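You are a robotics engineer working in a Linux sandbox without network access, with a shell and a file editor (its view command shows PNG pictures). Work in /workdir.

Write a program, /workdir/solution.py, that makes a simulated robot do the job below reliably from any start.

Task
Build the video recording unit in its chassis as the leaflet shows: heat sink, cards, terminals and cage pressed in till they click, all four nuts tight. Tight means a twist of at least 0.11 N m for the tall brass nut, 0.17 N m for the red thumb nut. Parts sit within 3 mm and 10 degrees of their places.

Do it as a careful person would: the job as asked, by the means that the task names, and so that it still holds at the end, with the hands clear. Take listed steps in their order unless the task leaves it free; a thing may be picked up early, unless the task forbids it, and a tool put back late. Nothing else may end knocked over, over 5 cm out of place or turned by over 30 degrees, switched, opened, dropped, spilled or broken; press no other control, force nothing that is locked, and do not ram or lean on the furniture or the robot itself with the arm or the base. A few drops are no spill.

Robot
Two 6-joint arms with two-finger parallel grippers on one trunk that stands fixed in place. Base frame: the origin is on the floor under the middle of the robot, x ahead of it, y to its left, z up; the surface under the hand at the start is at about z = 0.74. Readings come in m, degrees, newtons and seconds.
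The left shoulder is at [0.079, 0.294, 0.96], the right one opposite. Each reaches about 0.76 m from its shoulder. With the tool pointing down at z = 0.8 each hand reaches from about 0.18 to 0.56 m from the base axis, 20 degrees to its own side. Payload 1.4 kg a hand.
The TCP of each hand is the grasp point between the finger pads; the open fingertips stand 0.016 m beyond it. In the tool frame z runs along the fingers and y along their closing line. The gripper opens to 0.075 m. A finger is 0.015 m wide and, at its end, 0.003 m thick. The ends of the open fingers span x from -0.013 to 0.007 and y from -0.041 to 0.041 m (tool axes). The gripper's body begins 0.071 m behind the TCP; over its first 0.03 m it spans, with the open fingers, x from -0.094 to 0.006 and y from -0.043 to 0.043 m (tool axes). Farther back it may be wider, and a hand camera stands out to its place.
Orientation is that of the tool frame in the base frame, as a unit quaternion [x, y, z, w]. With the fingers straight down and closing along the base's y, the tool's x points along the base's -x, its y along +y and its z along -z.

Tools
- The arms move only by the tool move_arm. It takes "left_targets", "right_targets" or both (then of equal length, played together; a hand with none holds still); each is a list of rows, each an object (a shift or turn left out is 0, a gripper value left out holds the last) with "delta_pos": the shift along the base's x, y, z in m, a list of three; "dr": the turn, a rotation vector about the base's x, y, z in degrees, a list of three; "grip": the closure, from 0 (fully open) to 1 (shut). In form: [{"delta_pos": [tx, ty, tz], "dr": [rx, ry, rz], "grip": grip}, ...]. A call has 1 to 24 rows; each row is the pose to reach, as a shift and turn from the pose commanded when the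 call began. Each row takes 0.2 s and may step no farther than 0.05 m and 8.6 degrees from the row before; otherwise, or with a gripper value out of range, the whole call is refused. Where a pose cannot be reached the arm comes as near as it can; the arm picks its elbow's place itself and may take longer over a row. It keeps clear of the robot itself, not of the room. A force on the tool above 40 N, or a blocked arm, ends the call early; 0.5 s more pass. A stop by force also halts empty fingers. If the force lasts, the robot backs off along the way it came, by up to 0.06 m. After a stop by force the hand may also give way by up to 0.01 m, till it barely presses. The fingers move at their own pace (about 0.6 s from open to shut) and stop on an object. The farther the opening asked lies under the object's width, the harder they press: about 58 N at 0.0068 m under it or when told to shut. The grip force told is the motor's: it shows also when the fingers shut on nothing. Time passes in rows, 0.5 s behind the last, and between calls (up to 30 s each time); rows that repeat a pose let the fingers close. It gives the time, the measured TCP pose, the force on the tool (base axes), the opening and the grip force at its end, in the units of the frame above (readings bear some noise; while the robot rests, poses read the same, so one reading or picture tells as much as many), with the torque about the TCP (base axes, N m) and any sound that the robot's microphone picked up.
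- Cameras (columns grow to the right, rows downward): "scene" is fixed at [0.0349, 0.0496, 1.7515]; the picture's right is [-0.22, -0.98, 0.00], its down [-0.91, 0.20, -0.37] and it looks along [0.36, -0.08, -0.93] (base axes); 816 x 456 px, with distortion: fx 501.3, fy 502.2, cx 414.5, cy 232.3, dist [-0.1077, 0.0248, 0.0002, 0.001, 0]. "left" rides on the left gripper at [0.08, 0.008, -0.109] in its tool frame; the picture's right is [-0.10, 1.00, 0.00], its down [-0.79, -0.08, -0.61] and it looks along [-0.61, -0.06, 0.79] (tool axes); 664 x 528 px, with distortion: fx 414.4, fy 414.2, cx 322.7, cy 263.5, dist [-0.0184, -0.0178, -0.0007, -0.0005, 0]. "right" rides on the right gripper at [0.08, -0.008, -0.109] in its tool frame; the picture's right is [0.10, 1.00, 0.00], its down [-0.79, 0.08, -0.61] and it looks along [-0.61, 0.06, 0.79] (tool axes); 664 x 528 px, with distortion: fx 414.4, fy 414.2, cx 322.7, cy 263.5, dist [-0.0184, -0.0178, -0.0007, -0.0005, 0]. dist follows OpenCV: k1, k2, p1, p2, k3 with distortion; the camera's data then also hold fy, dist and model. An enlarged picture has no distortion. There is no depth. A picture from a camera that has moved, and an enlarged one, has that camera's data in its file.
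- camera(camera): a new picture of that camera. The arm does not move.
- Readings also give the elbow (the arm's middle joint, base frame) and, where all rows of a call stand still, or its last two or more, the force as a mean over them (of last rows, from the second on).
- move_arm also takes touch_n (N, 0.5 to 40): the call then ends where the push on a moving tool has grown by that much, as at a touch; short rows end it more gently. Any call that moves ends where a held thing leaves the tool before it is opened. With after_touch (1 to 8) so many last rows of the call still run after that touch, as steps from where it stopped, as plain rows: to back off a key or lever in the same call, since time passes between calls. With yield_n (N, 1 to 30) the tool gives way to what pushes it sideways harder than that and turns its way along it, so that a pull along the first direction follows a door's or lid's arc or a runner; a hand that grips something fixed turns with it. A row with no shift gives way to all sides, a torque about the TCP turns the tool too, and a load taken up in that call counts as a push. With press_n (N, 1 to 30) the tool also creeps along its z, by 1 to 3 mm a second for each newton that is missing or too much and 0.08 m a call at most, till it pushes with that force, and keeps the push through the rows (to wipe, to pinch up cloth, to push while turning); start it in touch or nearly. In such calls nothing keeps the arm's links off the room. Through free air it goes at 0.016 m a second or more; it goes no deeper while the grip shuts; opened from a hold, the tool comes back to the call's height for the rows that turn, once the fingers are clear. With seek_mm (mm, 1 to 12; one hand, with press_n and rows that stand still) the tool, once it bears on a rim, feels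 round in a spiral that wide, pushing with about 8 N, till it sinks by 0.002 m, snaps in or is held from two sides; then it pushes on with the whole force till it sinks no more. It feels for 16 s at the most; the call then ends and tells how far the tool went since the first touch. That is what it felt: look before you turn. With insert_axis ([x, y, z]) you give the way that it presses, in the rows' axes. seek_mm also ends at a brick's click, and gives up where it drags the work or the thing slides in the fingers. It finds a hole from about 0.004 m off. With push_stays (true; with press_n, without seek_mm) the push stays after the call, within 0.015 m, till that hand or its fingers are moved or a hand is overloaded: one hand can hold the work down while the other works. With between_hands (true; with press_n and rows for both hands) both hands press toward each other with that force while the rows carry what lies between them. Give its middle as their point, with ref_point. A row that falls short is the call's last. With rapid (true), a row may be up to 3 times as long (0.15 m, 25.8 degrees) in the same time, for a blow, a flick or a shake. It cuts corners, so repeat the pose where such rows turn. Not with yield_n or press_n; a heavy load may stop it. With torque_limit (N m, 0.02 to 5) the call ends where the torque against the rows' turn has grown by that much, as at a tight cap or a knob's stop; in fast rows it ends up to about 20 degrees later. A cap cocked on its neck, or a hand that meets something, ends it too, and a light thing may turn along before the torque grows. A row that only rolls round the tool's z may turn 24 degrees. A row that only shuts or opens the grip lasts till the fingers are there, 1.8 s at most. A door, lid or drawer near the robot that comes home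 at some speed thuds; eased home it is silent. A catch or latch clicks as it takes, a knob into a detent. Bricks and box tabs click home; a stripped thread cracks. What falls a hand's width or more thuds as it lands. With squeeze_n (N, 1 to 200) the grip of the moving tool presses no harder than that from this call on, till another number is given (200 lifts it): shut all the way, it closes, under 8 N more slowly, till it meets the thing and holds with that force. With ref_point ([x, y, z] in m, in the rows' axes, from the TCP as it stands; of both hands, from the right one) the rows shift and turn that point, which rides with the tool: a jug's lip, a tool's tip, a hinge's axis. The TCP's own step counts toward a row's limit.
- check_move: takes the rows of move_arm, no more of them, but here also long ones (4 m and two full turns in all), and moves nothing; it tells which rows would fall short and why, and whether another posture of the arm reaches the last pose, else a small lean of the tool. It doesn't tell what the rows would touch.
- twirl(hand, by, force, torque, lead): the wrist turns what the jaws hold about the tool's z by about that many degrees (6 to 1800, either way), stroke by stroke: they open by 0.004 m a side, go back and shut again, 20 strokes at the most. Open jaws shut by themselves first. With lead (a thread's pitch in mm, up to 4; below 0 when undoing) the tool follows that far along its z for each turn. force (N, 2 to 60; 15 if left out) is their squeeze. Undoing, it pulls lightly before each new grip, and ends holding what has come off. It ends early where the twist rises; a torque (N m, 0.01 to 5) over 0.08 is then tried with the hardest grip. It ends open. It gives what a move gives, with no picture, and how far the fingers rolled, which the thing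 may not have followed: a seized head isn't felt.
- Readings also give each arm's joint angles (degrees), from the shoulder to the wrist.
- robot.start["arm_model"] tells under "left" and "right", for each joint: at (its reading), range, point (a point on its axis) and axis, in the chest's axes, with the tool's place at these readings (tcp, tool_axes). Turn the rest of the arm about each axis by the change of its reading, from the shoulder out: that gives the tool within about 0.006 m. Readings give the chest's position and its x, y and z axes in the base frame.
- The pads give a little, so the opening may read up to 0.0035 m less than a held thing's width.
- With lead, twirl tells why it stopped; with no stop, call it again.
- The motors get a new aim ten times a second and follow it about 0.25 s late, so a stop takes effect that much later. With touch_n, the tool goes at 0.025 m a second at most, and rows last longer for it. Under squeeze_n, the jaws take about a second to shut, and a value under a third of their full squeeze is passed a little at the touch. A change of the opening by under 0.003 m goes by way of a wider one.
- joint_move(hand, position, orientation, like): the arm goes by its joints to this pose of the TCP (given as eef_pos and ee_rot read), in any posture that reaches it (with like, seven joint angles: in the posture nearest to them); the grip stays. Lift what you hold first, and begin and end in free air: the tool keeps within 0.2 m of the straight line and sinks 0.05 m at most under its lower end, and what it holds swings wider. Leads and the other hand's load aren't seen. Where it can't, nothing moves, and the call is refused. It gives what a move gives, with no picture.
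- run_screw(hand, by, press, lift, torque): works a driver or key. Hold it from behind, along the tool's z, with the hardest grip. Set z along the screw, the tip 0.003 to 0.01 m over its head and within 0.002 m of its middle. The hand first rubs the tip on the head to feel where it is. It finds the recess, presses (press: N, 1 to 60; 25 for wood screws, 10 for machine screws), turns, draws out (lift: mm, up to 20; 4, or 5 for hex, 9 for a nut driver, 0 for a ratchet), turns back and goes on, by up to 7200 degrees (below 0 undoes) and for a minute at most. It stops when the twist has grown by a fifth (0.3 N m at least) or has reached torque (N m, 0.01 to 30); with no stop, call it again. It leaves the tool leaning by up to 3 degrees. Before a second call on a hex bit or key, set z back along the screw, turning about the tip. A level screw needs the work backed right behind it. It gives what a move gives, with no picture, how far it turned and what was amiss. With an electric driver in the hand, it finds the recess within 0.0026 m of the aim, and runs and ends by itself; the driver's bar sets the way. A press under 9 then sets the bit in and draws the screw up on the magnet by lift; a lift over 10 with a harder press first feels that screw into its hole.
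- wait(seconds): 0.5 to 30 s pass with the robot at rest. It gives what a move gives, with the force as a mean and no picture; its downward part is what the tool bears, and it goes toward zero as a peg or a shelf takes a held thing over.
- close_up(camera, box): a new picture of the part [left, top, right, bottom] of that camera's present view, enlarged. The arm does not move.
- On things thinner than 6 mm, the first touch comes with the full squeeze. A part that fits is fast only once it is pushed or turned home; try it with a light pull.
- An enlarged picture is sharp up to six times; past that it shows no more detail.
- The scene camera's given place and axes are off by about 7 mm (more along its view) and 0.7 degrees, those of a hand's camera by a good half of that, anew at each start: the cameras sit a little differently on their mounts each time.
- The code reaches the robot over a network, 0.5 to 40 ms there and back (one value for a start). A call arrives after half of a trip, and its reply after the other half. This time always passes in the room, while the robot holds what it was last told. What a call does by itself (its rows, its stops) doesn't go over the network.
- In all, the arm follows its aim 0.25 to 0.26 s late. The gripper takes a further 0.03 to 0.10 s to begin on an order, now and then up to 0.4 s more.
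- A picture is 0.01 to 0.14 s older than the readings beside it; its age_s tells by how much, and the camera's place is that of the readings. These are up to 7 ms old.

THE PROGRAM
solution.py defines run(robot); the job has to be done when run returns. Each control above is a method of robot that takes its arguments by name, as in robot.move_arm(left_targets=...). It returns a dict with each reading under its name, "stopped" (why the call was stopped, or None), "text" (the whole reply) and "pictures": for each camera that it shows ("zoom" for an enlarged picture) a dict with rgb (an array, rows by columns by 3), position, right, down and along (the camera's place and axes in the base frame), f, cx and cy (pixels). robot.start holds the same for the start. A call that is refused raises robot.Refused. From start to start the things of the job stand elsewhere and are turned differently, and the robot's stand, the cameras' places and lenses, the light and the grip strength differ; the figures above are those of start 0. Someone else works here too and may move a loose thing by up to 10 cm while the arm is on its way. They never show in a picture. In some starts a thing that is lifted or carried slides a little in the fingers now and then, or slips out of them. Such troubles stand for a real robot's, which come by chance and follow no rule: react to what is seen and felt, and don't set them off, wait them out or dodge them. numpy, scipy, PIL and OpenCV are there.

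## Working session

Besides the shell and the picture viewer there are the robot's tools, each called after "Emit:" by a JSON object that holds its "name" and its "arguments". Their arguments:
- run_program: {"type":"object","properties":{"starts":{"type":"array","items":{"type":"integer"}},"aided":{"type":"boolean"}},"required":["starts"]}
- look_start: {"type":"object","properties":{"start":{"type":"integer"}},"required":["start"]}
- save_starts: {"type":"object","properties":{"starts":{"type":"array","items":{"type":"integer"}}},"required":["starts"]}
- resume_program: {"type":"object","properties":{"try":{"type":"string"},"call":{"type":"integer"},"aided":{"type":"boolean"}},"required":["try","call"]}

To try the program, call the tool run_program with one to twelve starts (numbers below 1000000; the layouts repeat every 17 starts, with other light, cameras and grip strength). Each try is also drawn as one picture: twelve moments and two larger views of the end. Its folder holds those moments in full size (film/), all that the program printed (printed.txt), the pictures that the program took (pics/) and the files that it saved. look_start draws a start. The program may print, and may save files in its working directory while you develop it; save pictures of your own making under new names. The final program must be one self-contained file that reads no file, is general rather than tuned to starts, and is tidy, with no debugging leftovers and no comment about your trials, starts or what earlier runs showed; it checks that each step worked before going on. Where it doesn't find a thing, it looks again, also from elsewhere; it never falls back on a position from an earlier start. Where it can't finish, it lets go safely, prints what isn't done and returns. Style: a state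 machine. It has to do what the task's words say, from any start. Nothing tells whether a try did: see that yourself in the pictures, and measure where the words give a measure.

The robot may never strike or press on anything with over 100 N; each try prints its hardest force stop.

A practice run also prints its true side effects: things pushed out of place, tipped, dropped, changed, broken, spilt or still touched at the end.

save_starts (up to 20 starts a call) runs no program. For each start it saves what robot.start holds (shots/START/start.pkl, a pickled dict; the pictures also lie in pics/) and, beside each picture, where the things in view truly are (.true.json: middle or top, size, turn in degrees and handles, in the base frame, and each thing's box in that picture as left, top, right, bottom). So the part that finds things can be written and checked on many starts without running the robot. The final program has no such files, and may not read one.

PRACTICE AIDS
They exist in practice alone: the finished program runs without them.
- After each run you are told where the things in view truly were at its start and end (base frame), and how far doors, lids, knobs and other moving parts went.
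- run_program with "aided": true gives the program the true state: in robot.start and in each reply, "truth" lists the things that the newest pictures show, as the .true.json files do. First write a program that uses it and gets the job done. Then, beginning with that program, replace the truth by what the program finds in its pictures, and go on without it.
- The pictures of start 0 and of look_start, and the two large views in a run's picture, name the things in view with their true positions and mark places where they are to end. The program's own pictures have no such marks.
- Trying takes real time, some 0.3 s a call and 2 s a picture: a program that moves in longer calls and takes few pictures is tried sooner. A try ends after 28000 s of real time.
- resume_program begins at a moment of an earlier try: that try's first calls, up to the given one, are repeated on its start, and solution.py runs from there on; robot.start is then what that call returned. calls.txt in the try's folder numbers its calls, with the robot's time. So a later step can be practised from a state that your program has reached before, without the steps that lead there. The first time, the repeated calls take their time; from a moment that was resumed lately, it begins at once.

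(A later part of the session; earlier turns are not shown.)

```bash
cd /workdir; cat dev/log.sh; dev/log.sh 034_start139 395 560 | cut -c1-230 | head -150
```

```text
#!/bin/bash
# log.sh RUN [from] [to] [extra grep -v pattern]
grep -v -e lead -e register -e settle -e search -e sighting -e "  direct" -e slow -e "down: miss" -e "${4:-@@@}" /workdir/runs/$1/debug.txt | awk -v a=${2:-0} -v b=${3:-99999} '$1>=a && $1<=b' | sed -e 's/  */ /g' -e 's/\[ /[/g' -e 's/ \]/]/g' | cut -c1-${W:-230}
 398 799.0 true [-7.0, -5.2, 21.0] yaw -90.0 tilt 23 [8.0, 35.0]
 398 799.0 seated 0.91 c0.79 s0.88 n101 off [-0.2 0.2 -0.3 4.6 0. -0.2]
 398 799.0 == heat sink [6. 39. 12.6]
 398 799.0 plan 32.6 left w18 lean 29>18 onto ground [124. 199. 12.] > [-125. 182. 16.]
 402 814.4 true [-222.0, 165.8, 9.0] yaw 35.0 tilt 0 [0.0, 19.0]
 402 814.4 seen 0.76 c0.62 s1.00 moved 0.6 0.6
 407 824.7 at grip: miss [0.7 -0.5 -0.2] 0.3 force [0.1 -0.4 0.4]
 408 826.0 closed: width 0.0 of 18.3 squeeze 32.4 miss [0.8 -0.4 1.]
 408 826.0 TROUBLE in grip: the fingers did not close on the heat sink
 411 829.4 plan 32.5 left w18 lean 30>18 onto ground [123. 199. 11.] > [-102. 238. 16.]
 413 829.4 true [-222.0, 165.8, 9.0] yaw 35.0 tilt 0 [0.0, 19.0]
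 413 829.4 seen 0.64 c0.61 s1.00 moved 0.7 2.4
 417 847.4 at grip: miss [1.2 -0.3 1.] 0.1 force [0.1 -0.2 0.5]
 418 848.7 closed: width 0.0 of 18.3 squeeze 39.8 miss [1.9 -0.4 2.7]
 418 848.7 TROUBLE in grip: the fingers did not close on the heat sink
 425 858.8 true [-222.0, 165.8, 9.0] yaw 35.0 tilt 0 [0.0, 19.0]
 430 866.1 true [-222.0, 165.8, 9.0] yaw 35.0 tilt 0 [0.0, 19.0]
 430 866.1 located heat sink 0.33 c0.00 s0.00 at [142.5 160.9 -15.1] up [0.47 -0.55 0.69]
 437 878.7 MOVED left [0.6 -0.9 -0.7 0.1 0. -0.]
 440 879.9 rummage heat sink at [122. 202. 8.]: 0.81 c0.79 s0.68
 441 879.9 rummage heat sink at [148. 202. 8.]: 0.83 c0.79 s0.68
 442 879.9 rummage heat sink at [48. 100. 8.]: 0.52 c-0.02 s0.85
 443 879.9 rummage heat sink at [22. 98. 8.]: 0.43 c0.11 s0.80
 444 879.9 rummage heat sink at [38. 78. 8.]: 0.43 c0.09 s1.00
 445 879.9 rummage heat sink at [12. 72. 8.]: 0.52 c0.34 s0.98
 446 879.9 rummage heat sink at [-8. 88. 8.]: 0.28 c0.22 s0.97
 447 879.9 rummage heat sink at [-10. 62. 8.]: 0.53 c0.17 s1.00
 454 895.7 plan 21.9 left w32 lean 42>6 onto ground [117. 190. 9.] > [-55. 245. 16.]
 458 912.8 true [-222.0, 165.8, 9.0] yaw 35.0 tilt 0 [0.0, 19.0]
 458 912.8 seen 0.31 c0.00 s0.00 moved 28.8 90.0
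 461 916.0 true [-222.0, 165.8, 9.0] yaw 35.0 tilt 0 [0.0, 19.0]
 464 920.4 true [-222.0, 165.8, 9.0] yaw 35.0 tilt 0 [0.0, 19.0]
 464 920.4 located heat sink 0.43 c0.70 s0.40 at [133.6 194.7 7.1] up [0.21 -0.08 -0.97]
 471 933.0 rummage heat sink at [140. 208. 8.]: 0.77 c0.79 s0.51
 474 939.1 plan 32.1 left w18 lean 32>9 onto ground [123. 198. 12.] > [-30. 123. 16.]
 478 955.2 true [-222.0, 165.8, 9.0] yaw 35.0 tilt 0 [0.0, 19.0]
 478 955.2 seen 0.78 c0.64 s1.00 moved 3.9 8.9
 483 962.2 at grip: miss [0.2 0.1 0.5] 0.4 force [0.8 -0.3 1.6]
 484 963.5 closed: width 0.1 of 18.3 squeeze 43.8 miss [1. 0.2 1.5]
 484 963.5 TROUBLE in grip: the fingers did not close on the heat sink
 487 967.3 plan 31.6 left w18 lean 31>18 onto ground [119. 198. 12.] > [-102. 226. 16.]
 491 979.0 true [-222.0, 165.8, 9.0] yaw 35.0 tilt 0 [0.0, 19.0]
 491 979.0 seen 0.66 c0.67 s1.00 moved 0.7 1.2
 491 979.0 plan 32.0 left w18 lean 31>18 onto ground [120. 198. 12.] > [-225. 345. 6.]
 492 979.0 MOVED left [-0. 0.6 -1.2 -0.1 -0.1 -0.1]
 495 988.9 true [-222.0, 165.8, 9.0] yaw 35.0 tilt 0 [0.0, 19.0]
 495 988.9 seen 0.66 c0.66 s1.00 moved 0.2 0.4
 499 994.2 at grip: miss [-0.2 0.1 -0.5] 0.2 force [0.8 -0.6 -0.1]
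 500 995.5 closed: width 0.0 of 18.3 squeeze 24.1 miss [-0.4 0.3 -0.4]
 500 995.5 TROUBLE in grip: the fingers did not close on the heat sink
 503 999.1 plan 32.0 left w18 lean 30>18 onto ground [119. 198. 12.] > [-212. 364. 6.]
 504 999.1 MOVED left [0.5 1.2 -0.1 -0.1 -0.2 -0.]
 507 1008.8 true [-222.0, 165.8, 9.0] yaw 35.0 tilt 0 [0.0, 19.0]
 507 1008.8 seen 0.76 c0.65 s1.00 moved 0.5 1.1
 513 1016.4 at grip: miss [-0.3 -0.4 0.6] 0.3 force [-0.4 0.4 -1.7]
 514 1017.7 closed: width 0.0 of 18.3 squeeze 30.8 miss [-0.4 -0.2 0.6]
 514 1017.7 TROUBLE in grip: the fingers did not close on the heat sink
 520 1026.5 true [-222.0, 165.8, 9.0] yaw 35.0 tilt 0 [0.0, 19.0]
 524 1031.8 true [-222.0, 165.8, 9.0] yaw 35.0 tilt 0 [0.0, 19.0]
 524 1031.8 located heat sink 0.71 c0.78 s0.32 at [141.2 191.4 -4.6] up [-0. 0.78 -0.63]
 531 1044.6 rummage heat sink at [145. 202. 8.]: 0.85 c0.74 s0.66
 532 1044.6 rummage heat sink at [62. 90. 8.]: 0.45 c0.19 s0.67
 533 1044.6 rummage heat sink at [32. 98. 8.]: 0.49 c0.18 s0.81
 534 1044.6 rummage heat sink at [65. 65. 8.]: 0.82 c0.44 s0.76
 537 1051.9 true [-222.0, 165.8, 9.0] yaw 35.0 tilt 0 [0.0, 19.0]
 540 1056.6 true [-222.0, 165.8, 9.0] yaw 35.0 tilt 0 [0.0, 19.0]
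 540 1056.6 located heat sink 0.20 c0.29 s0.36 at [61.7 87.3 8.4] up [0.93 -0.36 0.02]
 546 1066.6 rummage heat sink at [52. 68. 14.]: 0.47 c0.26 s0.96
 547 1066.6 rummage heat sink at [50. 92. 14.]: 0.47 c0.36 s0.84
 548 1066.6 rummage heat sink at [72. 82. 14.]: 0.47 c0.37 s0.87
 549 1066.6 rummage heat sink at [30. 78. 14.]: 0.48 c0.64 s0.96
 550 1066.6 rummage heat sink at [75. 58. 14.]: 0.49 c0.26 s0.34
 551 1066.6 rummage heat sink at [52. 42. 14.]: 0.40 c0.18 s0.87
 552 1066.6 rummage heat sink at [28. 52. 14.]: 0.66 c0.64 s0.98
 556 1089.4 true [-222.0, 165.8, 9.0] yaw 35.0 tilt 0 [0.0, 19.0]
 559 1092.2 true [-222.0, 165.8, 9.0] yaw 35.0 tilt 0 [0.0, 19.0]
 559 1092.2 located heat sink 0.27 c0.63 s0.99 at [9.7 74. 35.7] up [0.77 -0.17 0.61]
```

```bash
cd /workdir; cat src/p_job.py
```

```text
# ------------------------------------------------------------------------------------------------ state machine

class Seat:
    """Where a part belongs and how it is made fast. It enters at the height of the mouth, which is depth above
    its place, and it has to come straight down through the headroom."""

    def __init__(self, kind, place, mouth, fastening=None, headroom=0):
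        self.kind, self.place, self.fastening = kind, np.array(place, float), fastening
        self.depth = mouth - self.place[2]
        self.headroom = max(headroom, self.depth + 6)

    def holds(self, T, leniency=1.0):
        """Whether a part at T sits here; a nut may stand higher on its thread."""
        model, seated = MODELS[self.kind], pose(self.place)
        T = like(self.kind, T, seated)
        off = apply(T, model.middle) - apply(seated, model.middle)
        off[2] -= np.clip(off[2], 0, THREAD * (self.fastening == "thread"))
        return np.linalg.norm(off) < leniency * (2 + model.radius / 80) and gap(T, seated)[1] < 6.5 * leniency


TOP = BOARD_Z + PCB
LEAFLET = [Seat("board", BOARD_AT, STUD_TOP), *(Seat("brass nut", (*stud, TOP), STUD_TOP, "thread") for stud in STUDS),
           Seat("coin cell", (-6, -5, TOP), 18.7), Seat("heat sink", (6, 39, 12.6), 14.6, "click"),
           Seat("power card", (20, 77, TOP), 18.6, "click"), Seat("memory card", (-28, 27, TOP), 18.7, "click"),
           *(Seat("terminal", (46, y, TOP), 17.4, "click") for y in (57, 25)),
           Seat("fan", (-48, 40, FLOOR_Z), 20), Seat("filter", (-58, 40, FLOOR_Z), 19.7),
           Seat("cage", (0, -60, FLOOR_Z), 15, "click"), *(Seat("disk", (0, y, 8.7), 28) for y in (-44, -76)),
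           Seat("lid", (0, 0, LID_Z), LID_Z + POST_TOP - SHOULDER_Z, headroom=POST_TOP - LID_Z + 6),
           *(Seat("red nut", (*post, LID_Z + LID_HEIGHT), POST_TOP, "thread") for post in POSTS)]


# Where a part is aimed at in successive tries: along the camera's line of sight and across it.
DITHER = ((0, 0), (0, 0), (2, 0), (-2, 0), (3.8, 0), (-3.8, 0), (0, 1.5), (0, -1.5))


class State(enum.Enum):
    FIND_KIT = "find_kit"
    SURVEY = "survey"
    NEXT_STEP = "next_step"
    SEARCH = "search"
    LOCATE = "locate"
    PLAN = "plan"
    RECHECK = "recheck"
    APPROACH = "approach"
    GRIP = "grip"
    CARRY = "carry"
    ALIGN = "align"
    LOWER = "lower"
    PRESS = "press"
    RELEASE = "release"
    INSPECT = "inspect"
    REACH_NUT = "reach_nut"
    TURN_NUT = "turn_nut"
    TEST_NUT = "test_nut"
    RECOVER = "recover"
    GIVE_UP = "give_up"
    FINISH = "finish"
    DONE = "done"


class Progress:
    """How far one step of the leaflet has got."""

    def __init__(self):
        self.thing = self.move = self.origin = self.lost_at = self.stroke = self.free_twist = None
        self.aside, self.fast = np.zeros(3), False
        self.looks = self.plans = self.regrasps = self.troubles = self.misgrips = self.misfits = self.misfits_before = 0
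        self.reaches = self.strokes = self.turned = self.firm = 0


class Job:
    """Each state is a method that does one step, checks it and returns the next state."""

    def __init__(self, robot):
        self.robot, self.state, self.rng = robot, State.FIND_KIT, np.random.default_rng(0)
        self.arms, self.arm, self.bench = {}, None, None
        self.todo, self.now = list(LEAFLET), Progress()

    def step(self):
        try:
            self.state = getattr(self, self.state.value)()
        except Exception as trouble:
            print(f"Trouble in {self.state.value}: {trouble}")
            debug(f"TROUBLE in {self.state.value}: {trouble}", *[] if isinstance(trouble, Trouble) else ["CRASH", __import__("traceback").format_exc()])  #d
            self.now.troubles += 1
            self.now.misgrips += self.state is State.GRIP
            self.now.misfits += self.state in (State.LOWER, State.PRESS)
            self.state = {State.GIVE_UP: State.FINISH, State.FINISH: State.DONE}.get(self.state, State.RECOVER)

    @property
    def seat(self):
        return self.todo[0]

    @property
    def depth(self):
        """How far above the end of the move the part begins to enter its place."""
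        move = self.now.move
        if move.onto == "seat":
            return self.seat.depth - (apply(move.end, MODELS[self.seat.kind].middle) - apply(move.rest, MODELS[self.seat.kind].middle))[2]
        return HOLDERS[move.onto][2] if move.onto in HOLDERS else 0

    def park(self, arm):
        travel(arm, self.bench.relief() if arm is self.arm else self.bench.fog(), PARK * (SIDES[arm.side], 1, 1, 1, 1, 1))

    def use(self, arm):
        """Lets this arm work: the other one gets out of its way, and the first time its errors are learnt."""
        if arm is not self.arm:
            self.park(next(other for other in self.arms.values() if other is not arm))
            self.arm = arm
        if arm.mount is arm.told_mount:
            measure_mount(arm)
        for _ in range(8):
            if arm.known:
                return
            postures = [sighting[0] for sighting in arm.calibration.sightings]
            travel(arm, self.bench.fog(), chassis_vantage(arm, self.bench.fog(), postures, self.rng))
            view, score = self.bench.look(arm)
            debug(f"{arm.side} sighting {score:.2f}")  #d
            if arm.known:
                self.bench.place_trunk(*(each.kit for each in self.arms.values()))
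                self.bench.examine(arm, view)
        raise Trouble(f"the {arm.side} camera does not find the kit")

    def go_and_look(self, offer, loyalty, points=None):
        """Takes the arm with the best offer (tool pose and worth) there. Gives its picture and that worth."""
        while True:
            offers = [(*offer(arm), arm) for arm in self.arms.values()]
            T, worth, arm = max(offers, key=lambda each: each[1] * (loyalty if each[2] is self.arm else 1))
            debug(f"search {arm.side} gains {[round(o[1]) for o in offers]} missing {[k for k in SIGNS if self.bench.missing(k)]}")  #d
            if T is None:
                raise Trouble("no place to look from")
            known = arm.known
            self.use(arm)
            if known:
                travel(arm, self.bench.fog(), T)
                return self.bench.look(arm, points)[0], max(each[1] for each in offers)

    def explore(self, interest):
        """Looks from where most of the interesting cells show. Gives how much that was worth."""
        self.now.looks += 1
        view, worth = self.go_and_look(lambda arm: self.bench.best_vantage(arm, interest, self.rng), 2.5)
        self.bench.examine(self.arm, view)
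        return worth

    def measure(self, thing):
        """Fits a part to pictures from two sides."""
        place, radius, views, whites, hands = thing.middle, thing.model.radius, [], [], []
        while len(views) < 2:
            eyes = [view.T[:3, 3] for view in views]
            views.append(self.go_and_look(lambda arm: self.bench.side_vantage(arm, place, radius, eyes, self.rng), 1.5,
                                          around(place, 1.6 * radius + 8))[0])
            whites.append(self.arm.white)
            hands.append(self.arm.cover())
        found = self.bench.triangulate(thing, views, whites, hands)
        debug(f"  located {thing.kind} {found.score:.2f} c{found.colour:.2f} s{found.shown:.2f} at {found.T[:3, 3].round(1)} up {found.T[2, :3]}")  #d
        return found

    def lose(self, fallen_at=None):
        """The part is not where it was thought to lie, or it has fallen: it is sought round that place."""
        place = self.now.thing.middle if fallen_at is None else fallen_at
        self.bench.misses += [(self.seat.kind, place)] * (fallen_at is None)
        self.bench.forget(self.now.thing)
        self.now.thing, self.now.lost_at, self.now.looks = None, place * (1, 1, 0), 0
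        self.now.troubles += 1
        return State.SEARCH

    def find_kit(self):
        kit = find_kit(View(self.robot.start["pictures"]["scene"])).T
        self.arms = {side: Arm(self.robot, side, kit) for side in SIDES}
        self.arm, self.bench = self.arms["right"], Bench(kit)
        return State.SURVEY

    def survey(self):
        if not self.arms["left"].known:
            self.use(self.arms["left"])
        if any(map(self.bench.missing, SIGNS)) and self.now.looks < 12 and self.explore(np.ones(len(CELLS_SEARCHED))) > 25:
            return State.SURVEY
        return State.NEXT_STEP

    def next_step(self):
        self.now = Progress()
        self.bench.place_trunk(*(each.kit for each in self.arms.values()))
        debug("==", *([self.seat.kind, self.seat.place] if self.todo else ["all done"]))  #d
        return State.SEARCH if self.todo else State.FINISH

    def search(self):
        now, bench, kind = self.now, self.bench, self.seat.kind
        if now.troubles > 20 or now.looks > 24:
            return State.GIVE_UP
        if bench.loose(kind):
            now.thing = next((thing for thing in bench.loose(kind) if thing.aloft and not thing.located), None)
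            return State.LOCATE if now.thing else State.PLAN
        if now.looks == 10:
            bench.misses = []
        interest = np.ones(len(CELLS_SEARCHED))
        if now.lost_at is not None:
            interest = 0.05 + 3 * np.exp(-0.5 * (np.linalg.norm(CELLS_SEARCHED - now.lost_at, axis=1) / 70) ** 2)
        if now.lost_at is None and now.looks < 6 or now.looks % 3 != 1:
            self.explore(interest)
        else:
            place = self.rng.choice(CELLS_SEARCHED) if now.lost_at is None else now.lost_at + (now.looks - 1) * self.rng.normal(0, 4, 3)
            place[2] = max(bench.base(place, 60), 0)
            now.looks += 1
            view, _ = self.go_and_look(lambda arm: bench.side_vantage(arm, place, 60, [eye for eye, _ in bench.looks], self.rng), 1.5)
            bench.examine(self.arm, view)
            if not bench.loose(kind) and (now.origin is not None or now.looks > 9):
                bench.rummage(self.arm, view, kind, place)
        return State.SEARCH

    def locate(self):
        """Finds out whether the part is where it was thought to be, and how exactly it lies."""
        thing = self.now.thing
        found = self.measure(thing)
        if found.score < 0.5 or found.colour < 0.4 * (thing.doubts > 0) or found.shown < 0.1:
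            return self.lose()
        thing.T, thing.located = found.T, True
        if self.seat.fastening != "click" and self.seat.holds(found.T, 3 if self.now.turned >= 720 else 1.15):
            return self.accept(found.T)
        return self.lose() if self.bench.buried(thing, found.T) and not self.seat.holds(found.T, 3) else State.PLAN

    def plan(self):
        now, held = self.now, self.arm.load is not None
        prices = {side: 0.7 * (arm is not self.arm) for side, arm in self.arms.items()}
        prices.update(regrasp=REGRASP, delay=1 + 4 * now.regrasps, direct=60 * (held and now.misfits - now.misfits_before > 2))
        offers = [(*plan(self.bench, self.arms, thing, self.seat, prices, self.rng), thing)
                  for thing in ([now.thing] if now.thing else self.bench.loose(self.seat.kind))]
        cost, move, now.thing = min(offers, key=lambda offer: offer[0])
        now.plans += 1
        if move is None and not held and not now.thing.located:
            return State.LOCATE
        if move is None and not held and now.plans < 12:
            debug("no plan, so something is not what it seems")  #d
            return State.RECHECK if self.bench.doubtful_neighbour(now.thing, self.seat.place) else self.lose()
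        if move is None and held and now.plans < 12:
            debug("no plan, so it goes back")  #d
            now.move.turn_back(self.arm.load, now.origin)
            return State.CARRY
        if move is None or now.plans > 24:
            debug("no plan")  #d
            return State.GIVE_UP
        now.move, now.misfits_before = move, now.misfits
        debug(f"plan {cost:.1f} {move.side} w{move.width:.0f} lean {angle((move.start @ move.pick)[:3, 2], -Z):.0f}>{angle((move.end @ move.grip)[:3, 2], -Z):.0f} onto {move.onto} {now.thing.middle.round()} > {move.end[:3, 3].round()}")  #d
        return State.CARRY if held else State.APPROACH

    def recheck(self):
        """Measures a thing that may be in the way, for it may lie elsewhere or be no part at all."""
        other = self.bench.doubtful_neighbour(self.now.thing, self.seat.place)
        found = self.measure(other)
        other.T, other.eye = found.T, None
        if found.score < 0.5 or found.colour < 0:
            self.bench.forget(other)
        return State.PLAN

    def approach(self):
        """Goes over the part and looks whether it still lies as planned."""
        thing, move = self.now.thing, self.now.move
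        arm = self.arms[move.side]
        self.use(arm)
        arm.opening, relief = WIDEST, self.bench.relief()
        travel(arm, relief, above(arm, relief, move.start @ move.pick, 24, swept_shell(arm.side, move.width), 5))
        found = self.bench.identify(arm, look_at(self.bench, arm, thing), thing.kind, thing.middle, thing)
        planned = move.start
        shift, turn = gap(like(thing.kind, found.T, planned), planned, thing.model.middle)
        debug(f"  seen {found.score:.2f} c{found.colour:.2f} s{found.shown:.2f} moved {shift:.1f} {turn:.1f}")  #d
        if found.shown < 0.3 and found.score < 0.7:
            return State.GRIP if thing.located else State.LOCATE
        if found.score < 0.52 or found.colour < 0:
            thing.doubts += 1
            return self.lose() if thing.doubts > 2 else State.GRIP if thing.doubts == 2 else State.LOCATE
        if max(shift, turn) > 12 and not convincing(found):
            return State.LOCATE
        thing.T, move.start = found.T, like(thing.kind, found.T, planned)
        fits = feasible(arm, self.bench.relief(), move.start @ move.pick, move.width + 3)
        if max(shift, turn) < 12 and fits and arm.reach((move.end @ move.grip)[None])[0] > 0.5:
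            return State.GRIP
        return State.GRIP if shift < 2 and turn < 3 and self.now.plans % 3 == 0 else State.PLAN

    def grip(self):
        now = self.now
        now.origin, now.fast, now.turned = now.move.start, False, 0
        take(self.bench, self.arm, now.thing, now.move)
        return State.CARRY

    def carry(self):
        arm, relief, move = self.arm, self.bench.relief(), self.now.move
        tool = like(arm.load.kind, move.end, move.end @ move.grip @ arm.load.T) @ inv(arm.load.T)
        self.now.aside = way_down(arm, relief, tool, self.depth + 20)
        travel(arm, relief, above(arm, relief, shifted(tool, self.now.aside), self.depth + 10, arm.shell(), 4 + 0.06 * arm.load.model.radius))
        return State.ALIGN

    def align(self):
        """Brings the part close over its place, by what the hand's camera shows of both."""
        arm, goal, height = self.arm, self.now.move.end, self.depth + 8
        for again in range(3):
            slid, tool = look_at_load(self.bench, arm), hold_at(arm, goal)
            if slid and not feasible(arm, self.bench.relief(), tool, arm.width + 1) or arm.reach(tool[None])[0] < -0.7 and self.now.plans % 3:
                return State.PLAN
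            foot, high = foot_of(arm), load_offset(arm, goal)[2]
            start = within_reach(arm, hold_at(arm, goal, height), foot)
            if again == 2 or (np.divide(gap(start, arm.T, foot), (7, 2.5)) < 1).all():
                break
            if high > height + 20:
                way = [within_reach(arm, shifted(hold_at(arm, goal, h), self.now.aside), foot) for h in (high, height + 12)]
                arm.glide(way, 8, foot)
            arm.settle(start, 3, 2, foot)
        return State.LOWER

    def lower(self):
        """Sets the part down, and rubs it round where it meets the rim of its place."""
        arm, now, depth = self.arm, self.now, self.depth
        fastening = self.seat.fastening if now.move.onto == "seat" else None
        sight = unit((arm.T @ arm.mount)[:3, 2] * (1, 1, 0) + 0.01 * X)
        goal = shifted(now.move.end, np.array([sight, np.cross(Z, sight)]).T @ DITHER[now.misfits % len(DITHER)])
        foot, bottom = foot_of(arm), THREAD * (fastening == "thread")
        arm.heard, level = "", max(depth - 6, bottom - 1, 0)
        arm.glide([within_reach(arm, hold_at(arm, goal, depth + 3), foot), hold_at(arm, goal, level)], 2.5, foot)
        debug(f"  lowered to {level:.1f}: {load_offset(arm, now.move.end).round(1)} {arm.heard}")  #d
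        if now.move.onto == "ground":
            return State.RELEASE
        heavy = arm.load.kind == "lid"
        for again, force in enumerate((2.5, 8, 8) if heavy else (2.5, 2.5)):
            if again:
                wiggle(arm, hold_at(arm, goal, load_offset(arm, goal)[2]), *((3, 2.5), (8, 5))[again - 1])
            entered = load_offset(arm, goal)[2] < depth - 3.5
            if not entered:
                push(arm, hold_at(arm, goal, level), force)
                entered = not (fastening or heavy) and load_offset(arm, goal)[2] < depth - 5
            if entered:
                arm.glide([hold_at(arm, goal, bottom)], 3, foot)
                push(arm, hold_at(arm, goal, bottom), force)
            if fastening == "click" and "snap" in arm.heard:
                return State.PRESS
            look_at_load(self.bench, arm)
            debug(f"  seen at {load_offset(arm, now.move.end).round(1)}")  #d
            high = load_offset(arm, goal)[2]
            if fastening == "click" and (again or high < depth - 3):
                return State.PRESS
            if fastening == "thread" and high < depth - (1.5 if again else 3):
                if play_of(arm) < NUT_PLAY:
                    return State.RELEASE
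                break
            if not fastening and high < (2 if not again else depth - 3.5 if heavy else max(0.45 * depth, 2)):
                return State.RELEASE
        raise Trouble(f"the {arm.load.kind} does not go in")

    def press(self):
        """Pushes harder and harder till the part clicks."""
        arm = self.arm
        tool = hold_at(arm, self.now.move.end)
        for force in range(6, 31, 3):
            slant = 1 - np.degrees(np.arcsin(min(9.5 / force, 1))) / max(angle(tool[:3, 2], -Z), 1)
            if "snap" in arm.heard or not push(arm, tool, force, np.clip(max((force - 12) / 20, slant), 0, 0.7)):
                break
            if np.linalg.norm(arm.miss(tool, foot_of(arm))[:2]) > 4 + force / 6:
                break
        self.now.fast = "snap" in arm.heard
        if not self.now.fast:
            raise Trouble(f"the {arm.load.kind} does not click")
        return State.RELEASE

    def release(self):
        now = self.now
        now.thing = let_go(self.bench, self.arm)
        withdraw(self.bench, self.arm)
        now.thing.T, now.thing.aloft = now.move.rest, now.move.onto == "seat"
        now.regrasps += 1
        if now.fast:
            return self.accept(now.thing.T)
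        return State.INSPECT if now.move.onto == "seat" else State.PLAN

    def inspect(self):
        """Looks whether the part sits in its place."""
        arm, thing, seat = self.arm, self.now.thing, self.seat
        play = THREAD / 2 * (seat.fastening == "thread")
        thing.T = pose(seat.place + play * Z * (not self.now.fast))
        view = look_at(self.bench, arm, thing)
        covers = arm.cover() + self.bench.covers(view.T[:3, 3], thing.middle, 1.5 * thing.model.radius, thing)
        found = fit(thing.model, [view], thing.T, trust((0.8, 0.8, 1 + play), 2), blurs_for(thing.model)[1:], covers)
        judged(thing.model, found, view, covers, arm.white)
        snap(f"seated {found.score:.2f}", view, [(thing.model, found.T), (self.bench.unit(), HERE)], covers + [(thing.model, found.T)])  #d
        debug(f"  seated {found.score:.2f} c{found.colour:.2f} s{found.shown:.2f} n{found.count} off {difference(found.T, like(thing.kind, pose(seat.place), found.T)).round(1)}")  #d
        if found.score > 0.55 and found.colour > 0 and found.shown > 0.1 and seat.holds(found.T):
            return self.accept(found.T)
        return State.LOCATE

    def accept(self, T):
        """The part is in its place at T. A nut is done only when it is tight and has come down."""
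        now, seat = self.now, self.seat
        if seat.fastening == "thread" and not (now.fast and T[2, 3] < seat.place[2] + 2.5):
            now.thing.T, now.fast, now.troubles = pose(seat.place + THREAD / 2 * Z), False, now.troubles + 1
            return State.REACH_NUT if now.troubles < 20 else State.GIVE_UP
        now.thing.T, now.thing.seated = pose(seat.place), True
        self.todo.pop(0)
        return State.NEXT_STEP

    def reach_nut(self):
        """Puts the fingers round a nut that stands on its thread, with the longest turn ahead of them."""
        now, nut = self.now, self.now.thing
        prices = {side: 0.7 * (arm is not self.arm) for side, arm in self.arms.items()}
        stroke = now.stroke = best_stroke(self.arms, self.bench.relief(nut), nut.kind, nut.T[:3, 3], prices, now.reaches)
        now.reaches += 1
        if stroke is None:
            return State.GIVE_UP
        arm, relief, middle = stroke.arm, self.bench.relief(), len(stroke.tools) // 2
        debug(f"  stroke {arm.side} {stroke.degrees} lean {angle(stroke.tools[0][:3, 2], -Z):.0f}")  #d
        self.use(arm)
        travel(arm, relief, above(arm, relief, stroke.tools[middle], 20, swept_shell(arm.side, stroke.width), 4))
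        look_at(self.bench, arm, nut)
        arm.open(stroke.width + 2 * NUT_GAP)
        descend(arm, stroke.tools[middle], 16)
        arm.glide(list(stroke.tools[middle::-1]))
        arm.close()
        twists = stroke.turn(8)
        now.free_twist, now.firm = min(np.median(twists), 0.12), 0
        debug(f"  first twists {twists.round(2)} w {arm.width:.1f} sq {arm.squeeze}")  #d
        return State.TURN_NUT

    def turn_nut(self):
        now = self.now
        now.stroke.regrip()
        twist = now.stroke.turn()[0] - now.free_twist
        now.strokes, now.turned = now.strokes + 1, now.turned + now.stroke.degrees
        debug(f"   stroke {now.turned:.0f} twist {twist:.2f} off {difference(self.arm.T, now.stroke.tools[-1]).round(1)} sq {self.arm.squeeze} {self.arm.heard}")  #d
        if now.turned > 20 * 360:
            return State.GIVE_UP
        tight = TIGHT[self.seat.kind]
        due = now.turned > FREE_TURN and (twist > tight or now.strokes % 4 == 0)
        return State.TEST_NUT if due or twist > 2 * tight or self.arm.slipped else State.TURN_NUT

    def test_nut(self):
        """Turns in stages and reads the twist. The nut is tight when it bears enough in two turns running,
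        or far more than that all through one."""
        now, tight = self.now, TIGHT[self.seat.kind]
        now.stroke.regrip()
        twists = now.stroke.turn(8) - now.free_twist
        now.turned += now.stroke.degrees
        now.firm = now.firm + 1 + (np.median(twists) > 1.5 * tight) if np.quantile(twists, 0.85) > 1.2 * tight else 0
        debug(f"  test {now.turned:.0f} twists {twists.round(2)} sq {self.arm.squeeze} {self.arm.heard}")  #d
        if now.firm < 2:
            return State.TEST_NUT if now.firm else State.TURN_NUT
        now.fast, now.stroke = True, None
        part_fingers(self.bench, self.arm, now.thing)
        withdraw(self.bench, self.arm)
        return State.INSPECT

    def recover(self):
        """Gets the hand clear after a trouble and takes the step up again where that is safe."""
        arm, now = self.arm, self.now
        if now.troubles > 20:
            return State.GIVE_UP
        if not self.arms["left"].known:
            return State.SURVEY
        if arm.load and arm.width > EMPTY:
            rise(arm, self.depth + 8)
            return State.CARRY if now.misfits - now.misfits_before < 3 and now.troubles % 5 else State.PLAN
        dropped = arm.load and apply(arm.T, arm.load.middle)
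        if arm.opening == 0 and arm.width > EMPTY:
            part_fingers(self.bench, arm, now.thing)
        withdraw(self.bench, arm)
        if dropped is not None:
            return self.lose(dropped)
        if now.stroke:
            now.stroke = None
            return State.INSPECT
        if now.thing and (now.thing.aloft or now.misgrips % 3 == 2):
            return State.LOCATE
        return State.SEARCH

    def give_up(self):
        """Puts a held part back where it was taken and gets the hand clear."""
        arm, relief = self.arm, self.bench.relief()
        debug(f"GIVE UP {self.seat.kind}")  #d
        if arm.load and arm.width > EMPTY:
            tool = self.now.origin @ inv(arm.load.T)
            travel(arm, relief, above(arm, relief, tool, 25, arm.shell(), 4))
            arm.glide([tool], 4.0)
            let_go(self.bench, arm)
        elif arm.opening == 0:
            part_fingers(self.bench, arm, self.now.thing)
        withdraw(self.bench, arm)
        return State.FINISH

    def finish(self):
        self.park(self.arm)
        return State.DONE


def run(robot):
    np.empty(30_000_000, np.uint8)
    job = Job(robot)
    while job.state is not State.DONE:
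        job.step()
    print("Not done: " + ", ".join(seat.kind for seat in job.todo) if job.todo else "The unit is built.")
```

```bash
cd /workdir; ls runs/034_start139/snaps | head -80; cat dev/sm.py; dev/log.sh 034_start139 560 640 | cut -c1-200 | head -70
```

```text
0012_001.jpg
0013_002.jpg
0014_003.jpg
0015_004.jpg
0016_005.jpg
0017_006.jpg
0018_007.jpg
0021_008.jpg
0022_009.jpg
0023_010.jpg
0024_011.jpg
0028_012.jpg
0029_013.jpg
0030_014.jpg
0034_015.jpg
0037_016.jpg
0038_017.jpg
0043_018.jpg
0054_019.jpg
0060_020.jpg
0067_021.jpg
0075_022.jpg
0079_023.jpg
0090_024.jpg
0093_025.jpg
0099_026.jpg
0108_027.jpg
0215_028.jpg
0220_029.jpg
0228_030.jpg
0237_031.jpg
0247_032.jpg
0255_033.jpg
0264_034.jpg
0270_035.jpg
0277_036.jpg
0287_037.jpg
0295_038.jpg
0295_039.jpg
0367_040.jpg
0371_041.jpg
0381_042.jpg
0384_043.jpg
0390_044.jpg
0398_045.jpg
0402_046.jpg
0413_047.jpg
0430_048.jpg
0430_049.jpg
0433_050.jpg
0439_051.jpg
0440_052.jpg
0441_053.jpg
0442_054.jpg
0443_055.jpg
0444_056.jpg
0445_057.jpg
0446_058.jpg
0447_059.jpg
0450_060.jpg
0453_061.jpg
0454_062.jpg
0458_063.jpg
0464_064.jpg
0464_065.jpg
0467_066.jpg
0470_067.jpg
0471_068.jpg
0474_069.jpg
0478_070.jpg
0491_071.jpg
0495_072.jpg
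0507_073.jpg
0524_074.jpg
0524_075.jpg
0527_076.jpg
0530_077.jpg
0531_078.jpg
0532_079.jpg
0533_080.jpg
import sys; sys.path.insert(0,'/workdir/dev')
from dbg import *
# sm.py cols w run:n,n,n run:n ...
F=[]
for a in sys.argv[3:]:
    r,ns=a.split(':')
    for n in ns.split(','): F+=sorted(glob.glob('/workdir/runs/%s/snaps/%04d_*.jpg'%(r,int(n))))
sheet([np.array(Image.open(f)) for f in F],'/workdir/tmp/a.png',int(sys.argv[1]),int(sys.argv[2]));print(len(F))
 565 1103.9 rummage heat sink at [12. 58. 20.]: 0.36 c0.11 s1.00
 566 1103.9 rummage heat sink at [2. 35. 20.]: 0.36 c0.09 s1.00
 567 1103.9 rummage heat sink at [40. 38. 20.]: 0.30 c-0.01 s0.97
 568 1103.9 rummage heat sink at [18. 82. 20.]: 0.41 c0.32 s1.00
 569 1103.9 rummage heat sink at [18. 15. 20.]: 0.65 c0.30 s0.99
 570 1103.9 rummage heat sink at [58. 58. 20.]: 0.31 c0.14 s1.00
 571 1103.9 rummage heat sink at [48. 80. 20.]: 0.29 c0.29 s1.00
 572 1103.9 rummage heat sink at [-8. 85. 20.]: 0.43 c0.13 s0.91
 573 1103.9 rummage heat sink at [-25. 58. 20.]: 0.37 c0.10 s0.90
 574 1103.9 rummage heat sink at [-22. 32. 20.]: 0.45 c0.47 s0.96
 575 1103.9 MOVED left [0. -0.4 -1.4 0.1 0.2 -0.1]
 577 1124.6 rummage heat sink at [-8. 12. 20.]: 0.55 c0.37 s0.90
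 578 1124.6 rummage heat sink at [60. 22. 20.]: 0.31 c0.06 s0.72
 579 1124.6 rummage heat sink at [32. 102. 20.]: 0.51 c0.51 s0.97
 580 1124.6 rummage heat sink at [8. 105. 20.]: 0.46 c0.24 s0.17
 581 1124.6 rummage heat sink at [78. 40. 20.]: 0.33 c0.56 s0.41
 582 1124.6 rummage heat sink at [72. 78. 20.]: 0.22 c-0.08 s0.96
 583 1124.6 rummage heat sink at [8. -12. 20.]: 0.36 c-0.17 s0.99
 584 1124.6 rummage heat sink at [60. -2. 20.]: 0.31 c-0.01 s0.81
 585 1124.6 rummage heat sink at [62. 100. 20.]: 0.26 c-0.10 s0.97
 586 1124.6 rummage heat sink at [-30. 98. 20.]: 0.27 c0.19 s0.57
 587 1124.6 rummage heat sink at [-48. 32. 20.]: 0.39 c0.16 s0.71
 588 1124.6 rummage heat sink at [-50. 58. 20.]: 0.65 c0.79 s0.96
 591 1146.2 true [-222.0, 165.8, 9.0] yaw 35.0 tilt 0 [0.0, 19.0]
 594 1149.6 true [-222.0, 165.8, 9.0] yaw 35.0 tilt 0 [0.0, 19.0]
 594 1149.6 located heat sink 0.48 c0.83 s1.00 at [-59. 43.3 25.6] up [0.15 0.99 0.]
 597 1159.1 plan 2.0 left w32 lean 3>3 onto seat [-218. 168. 9.] > [6. 39. 13.]
 600 1163.5 true [-222.0, 165.8, 9.0] yaw 35.0 tilt 0 [0.0, 19.0]
 600 1163.5 seen 0.79 c0.63 s1.00 moved 0.6 0.4
 604 1168.2 at grip: miss [-0.1 -0.8 0.] 0.1 force [-0.6 0. -0.3]
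 605 1169.3 closed: width 30.8 of 32.0 squeeze 49.6 miss [-1.4 0.5 -0.3]
 610 1175.5 true [4.0, 39.8, 40.0] yaw 89.0 tilt 1 [30.0, 50.0]
 610 1175.5 held 0.88/0.88 e267/267 from anchor [0.6 -0.1 -0.1 -0.4 -0.1 -0.2] 
 613 1177.1 true [4.0, 40.8, 33.0] yaw 90.0 tilt 0 [23.0, 43.0]
 613 1177.1 held 0.89/0.89 e280/275 from anchor [0.6 -0.1 -0.1 -0.4 -0.1 -0.2] 
 614 1179.8 lowered to 0.0: [-0.7 -0.6 1.1 -0. 0.1 0.1] 
 615 1180.5 push 2: off [0.6 0. 0.7] turn [-0. -0.1 0.2] F [1.7 -0.2 2.4] w 30.8 
 617 1180.5 true [5.0, 39.8, 23.0] yaw 90.0 tilt 0 [14.0, 33.0]
 617 1180.5 held 0.85/0.85 e266/260 from anchor [0.6 -0.1 -0.1 -0.4 -0.2 -0.2] 
 617 1180.5 seen at [0.1 0.3 0.9 0.1 -0.1 0.1]
 619 1187.3 wiggle: off [0.2 -0.6 -1.3] turn [0.2 0.3 0.] snap
 620 1188.0 push 2: off [0.1 -0.8 -0.2] turn [0.2 0.2 0.] F [2.1 -0.4 1.5] w 30.8 snap
 626 1194.3 == power card [20. 77. 11.6]
 626 1194.3 plan 20.4 left w42 lean 26>6 onto ground [-150. 306. 1.] > [-96. 317. -5.]
 629 1202.8 true [-150.0, 307.8, -2.0] yaw -68.0 tilt 88 [-14.0, 10.0]
 629 1202.8 seen 0.86 c0.79 s1.00 moved 3.1 15.7
 629 1202.8 plan 30.8 left w32 lean 18>0 onto ground [-150. 308. -2.] > [38. 148. 5.]
 632 1212.8 true [-150.0, 307.8, -2.0] yaw -68.0 tilt 88 [-14.0, 10.0]
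 632 1212.8 seen 0.84 c0.68 s1.00 moved 0.4 0.7
 637 1218.3 at grip: miss [0.8 0.7 -1.7] 0.3 force [-1. -1. 3.2]
 638 1219.2 closed: width 30.6 of 32.0 squeeze 48.8 miss [1.1 0.8 -1.6]
```

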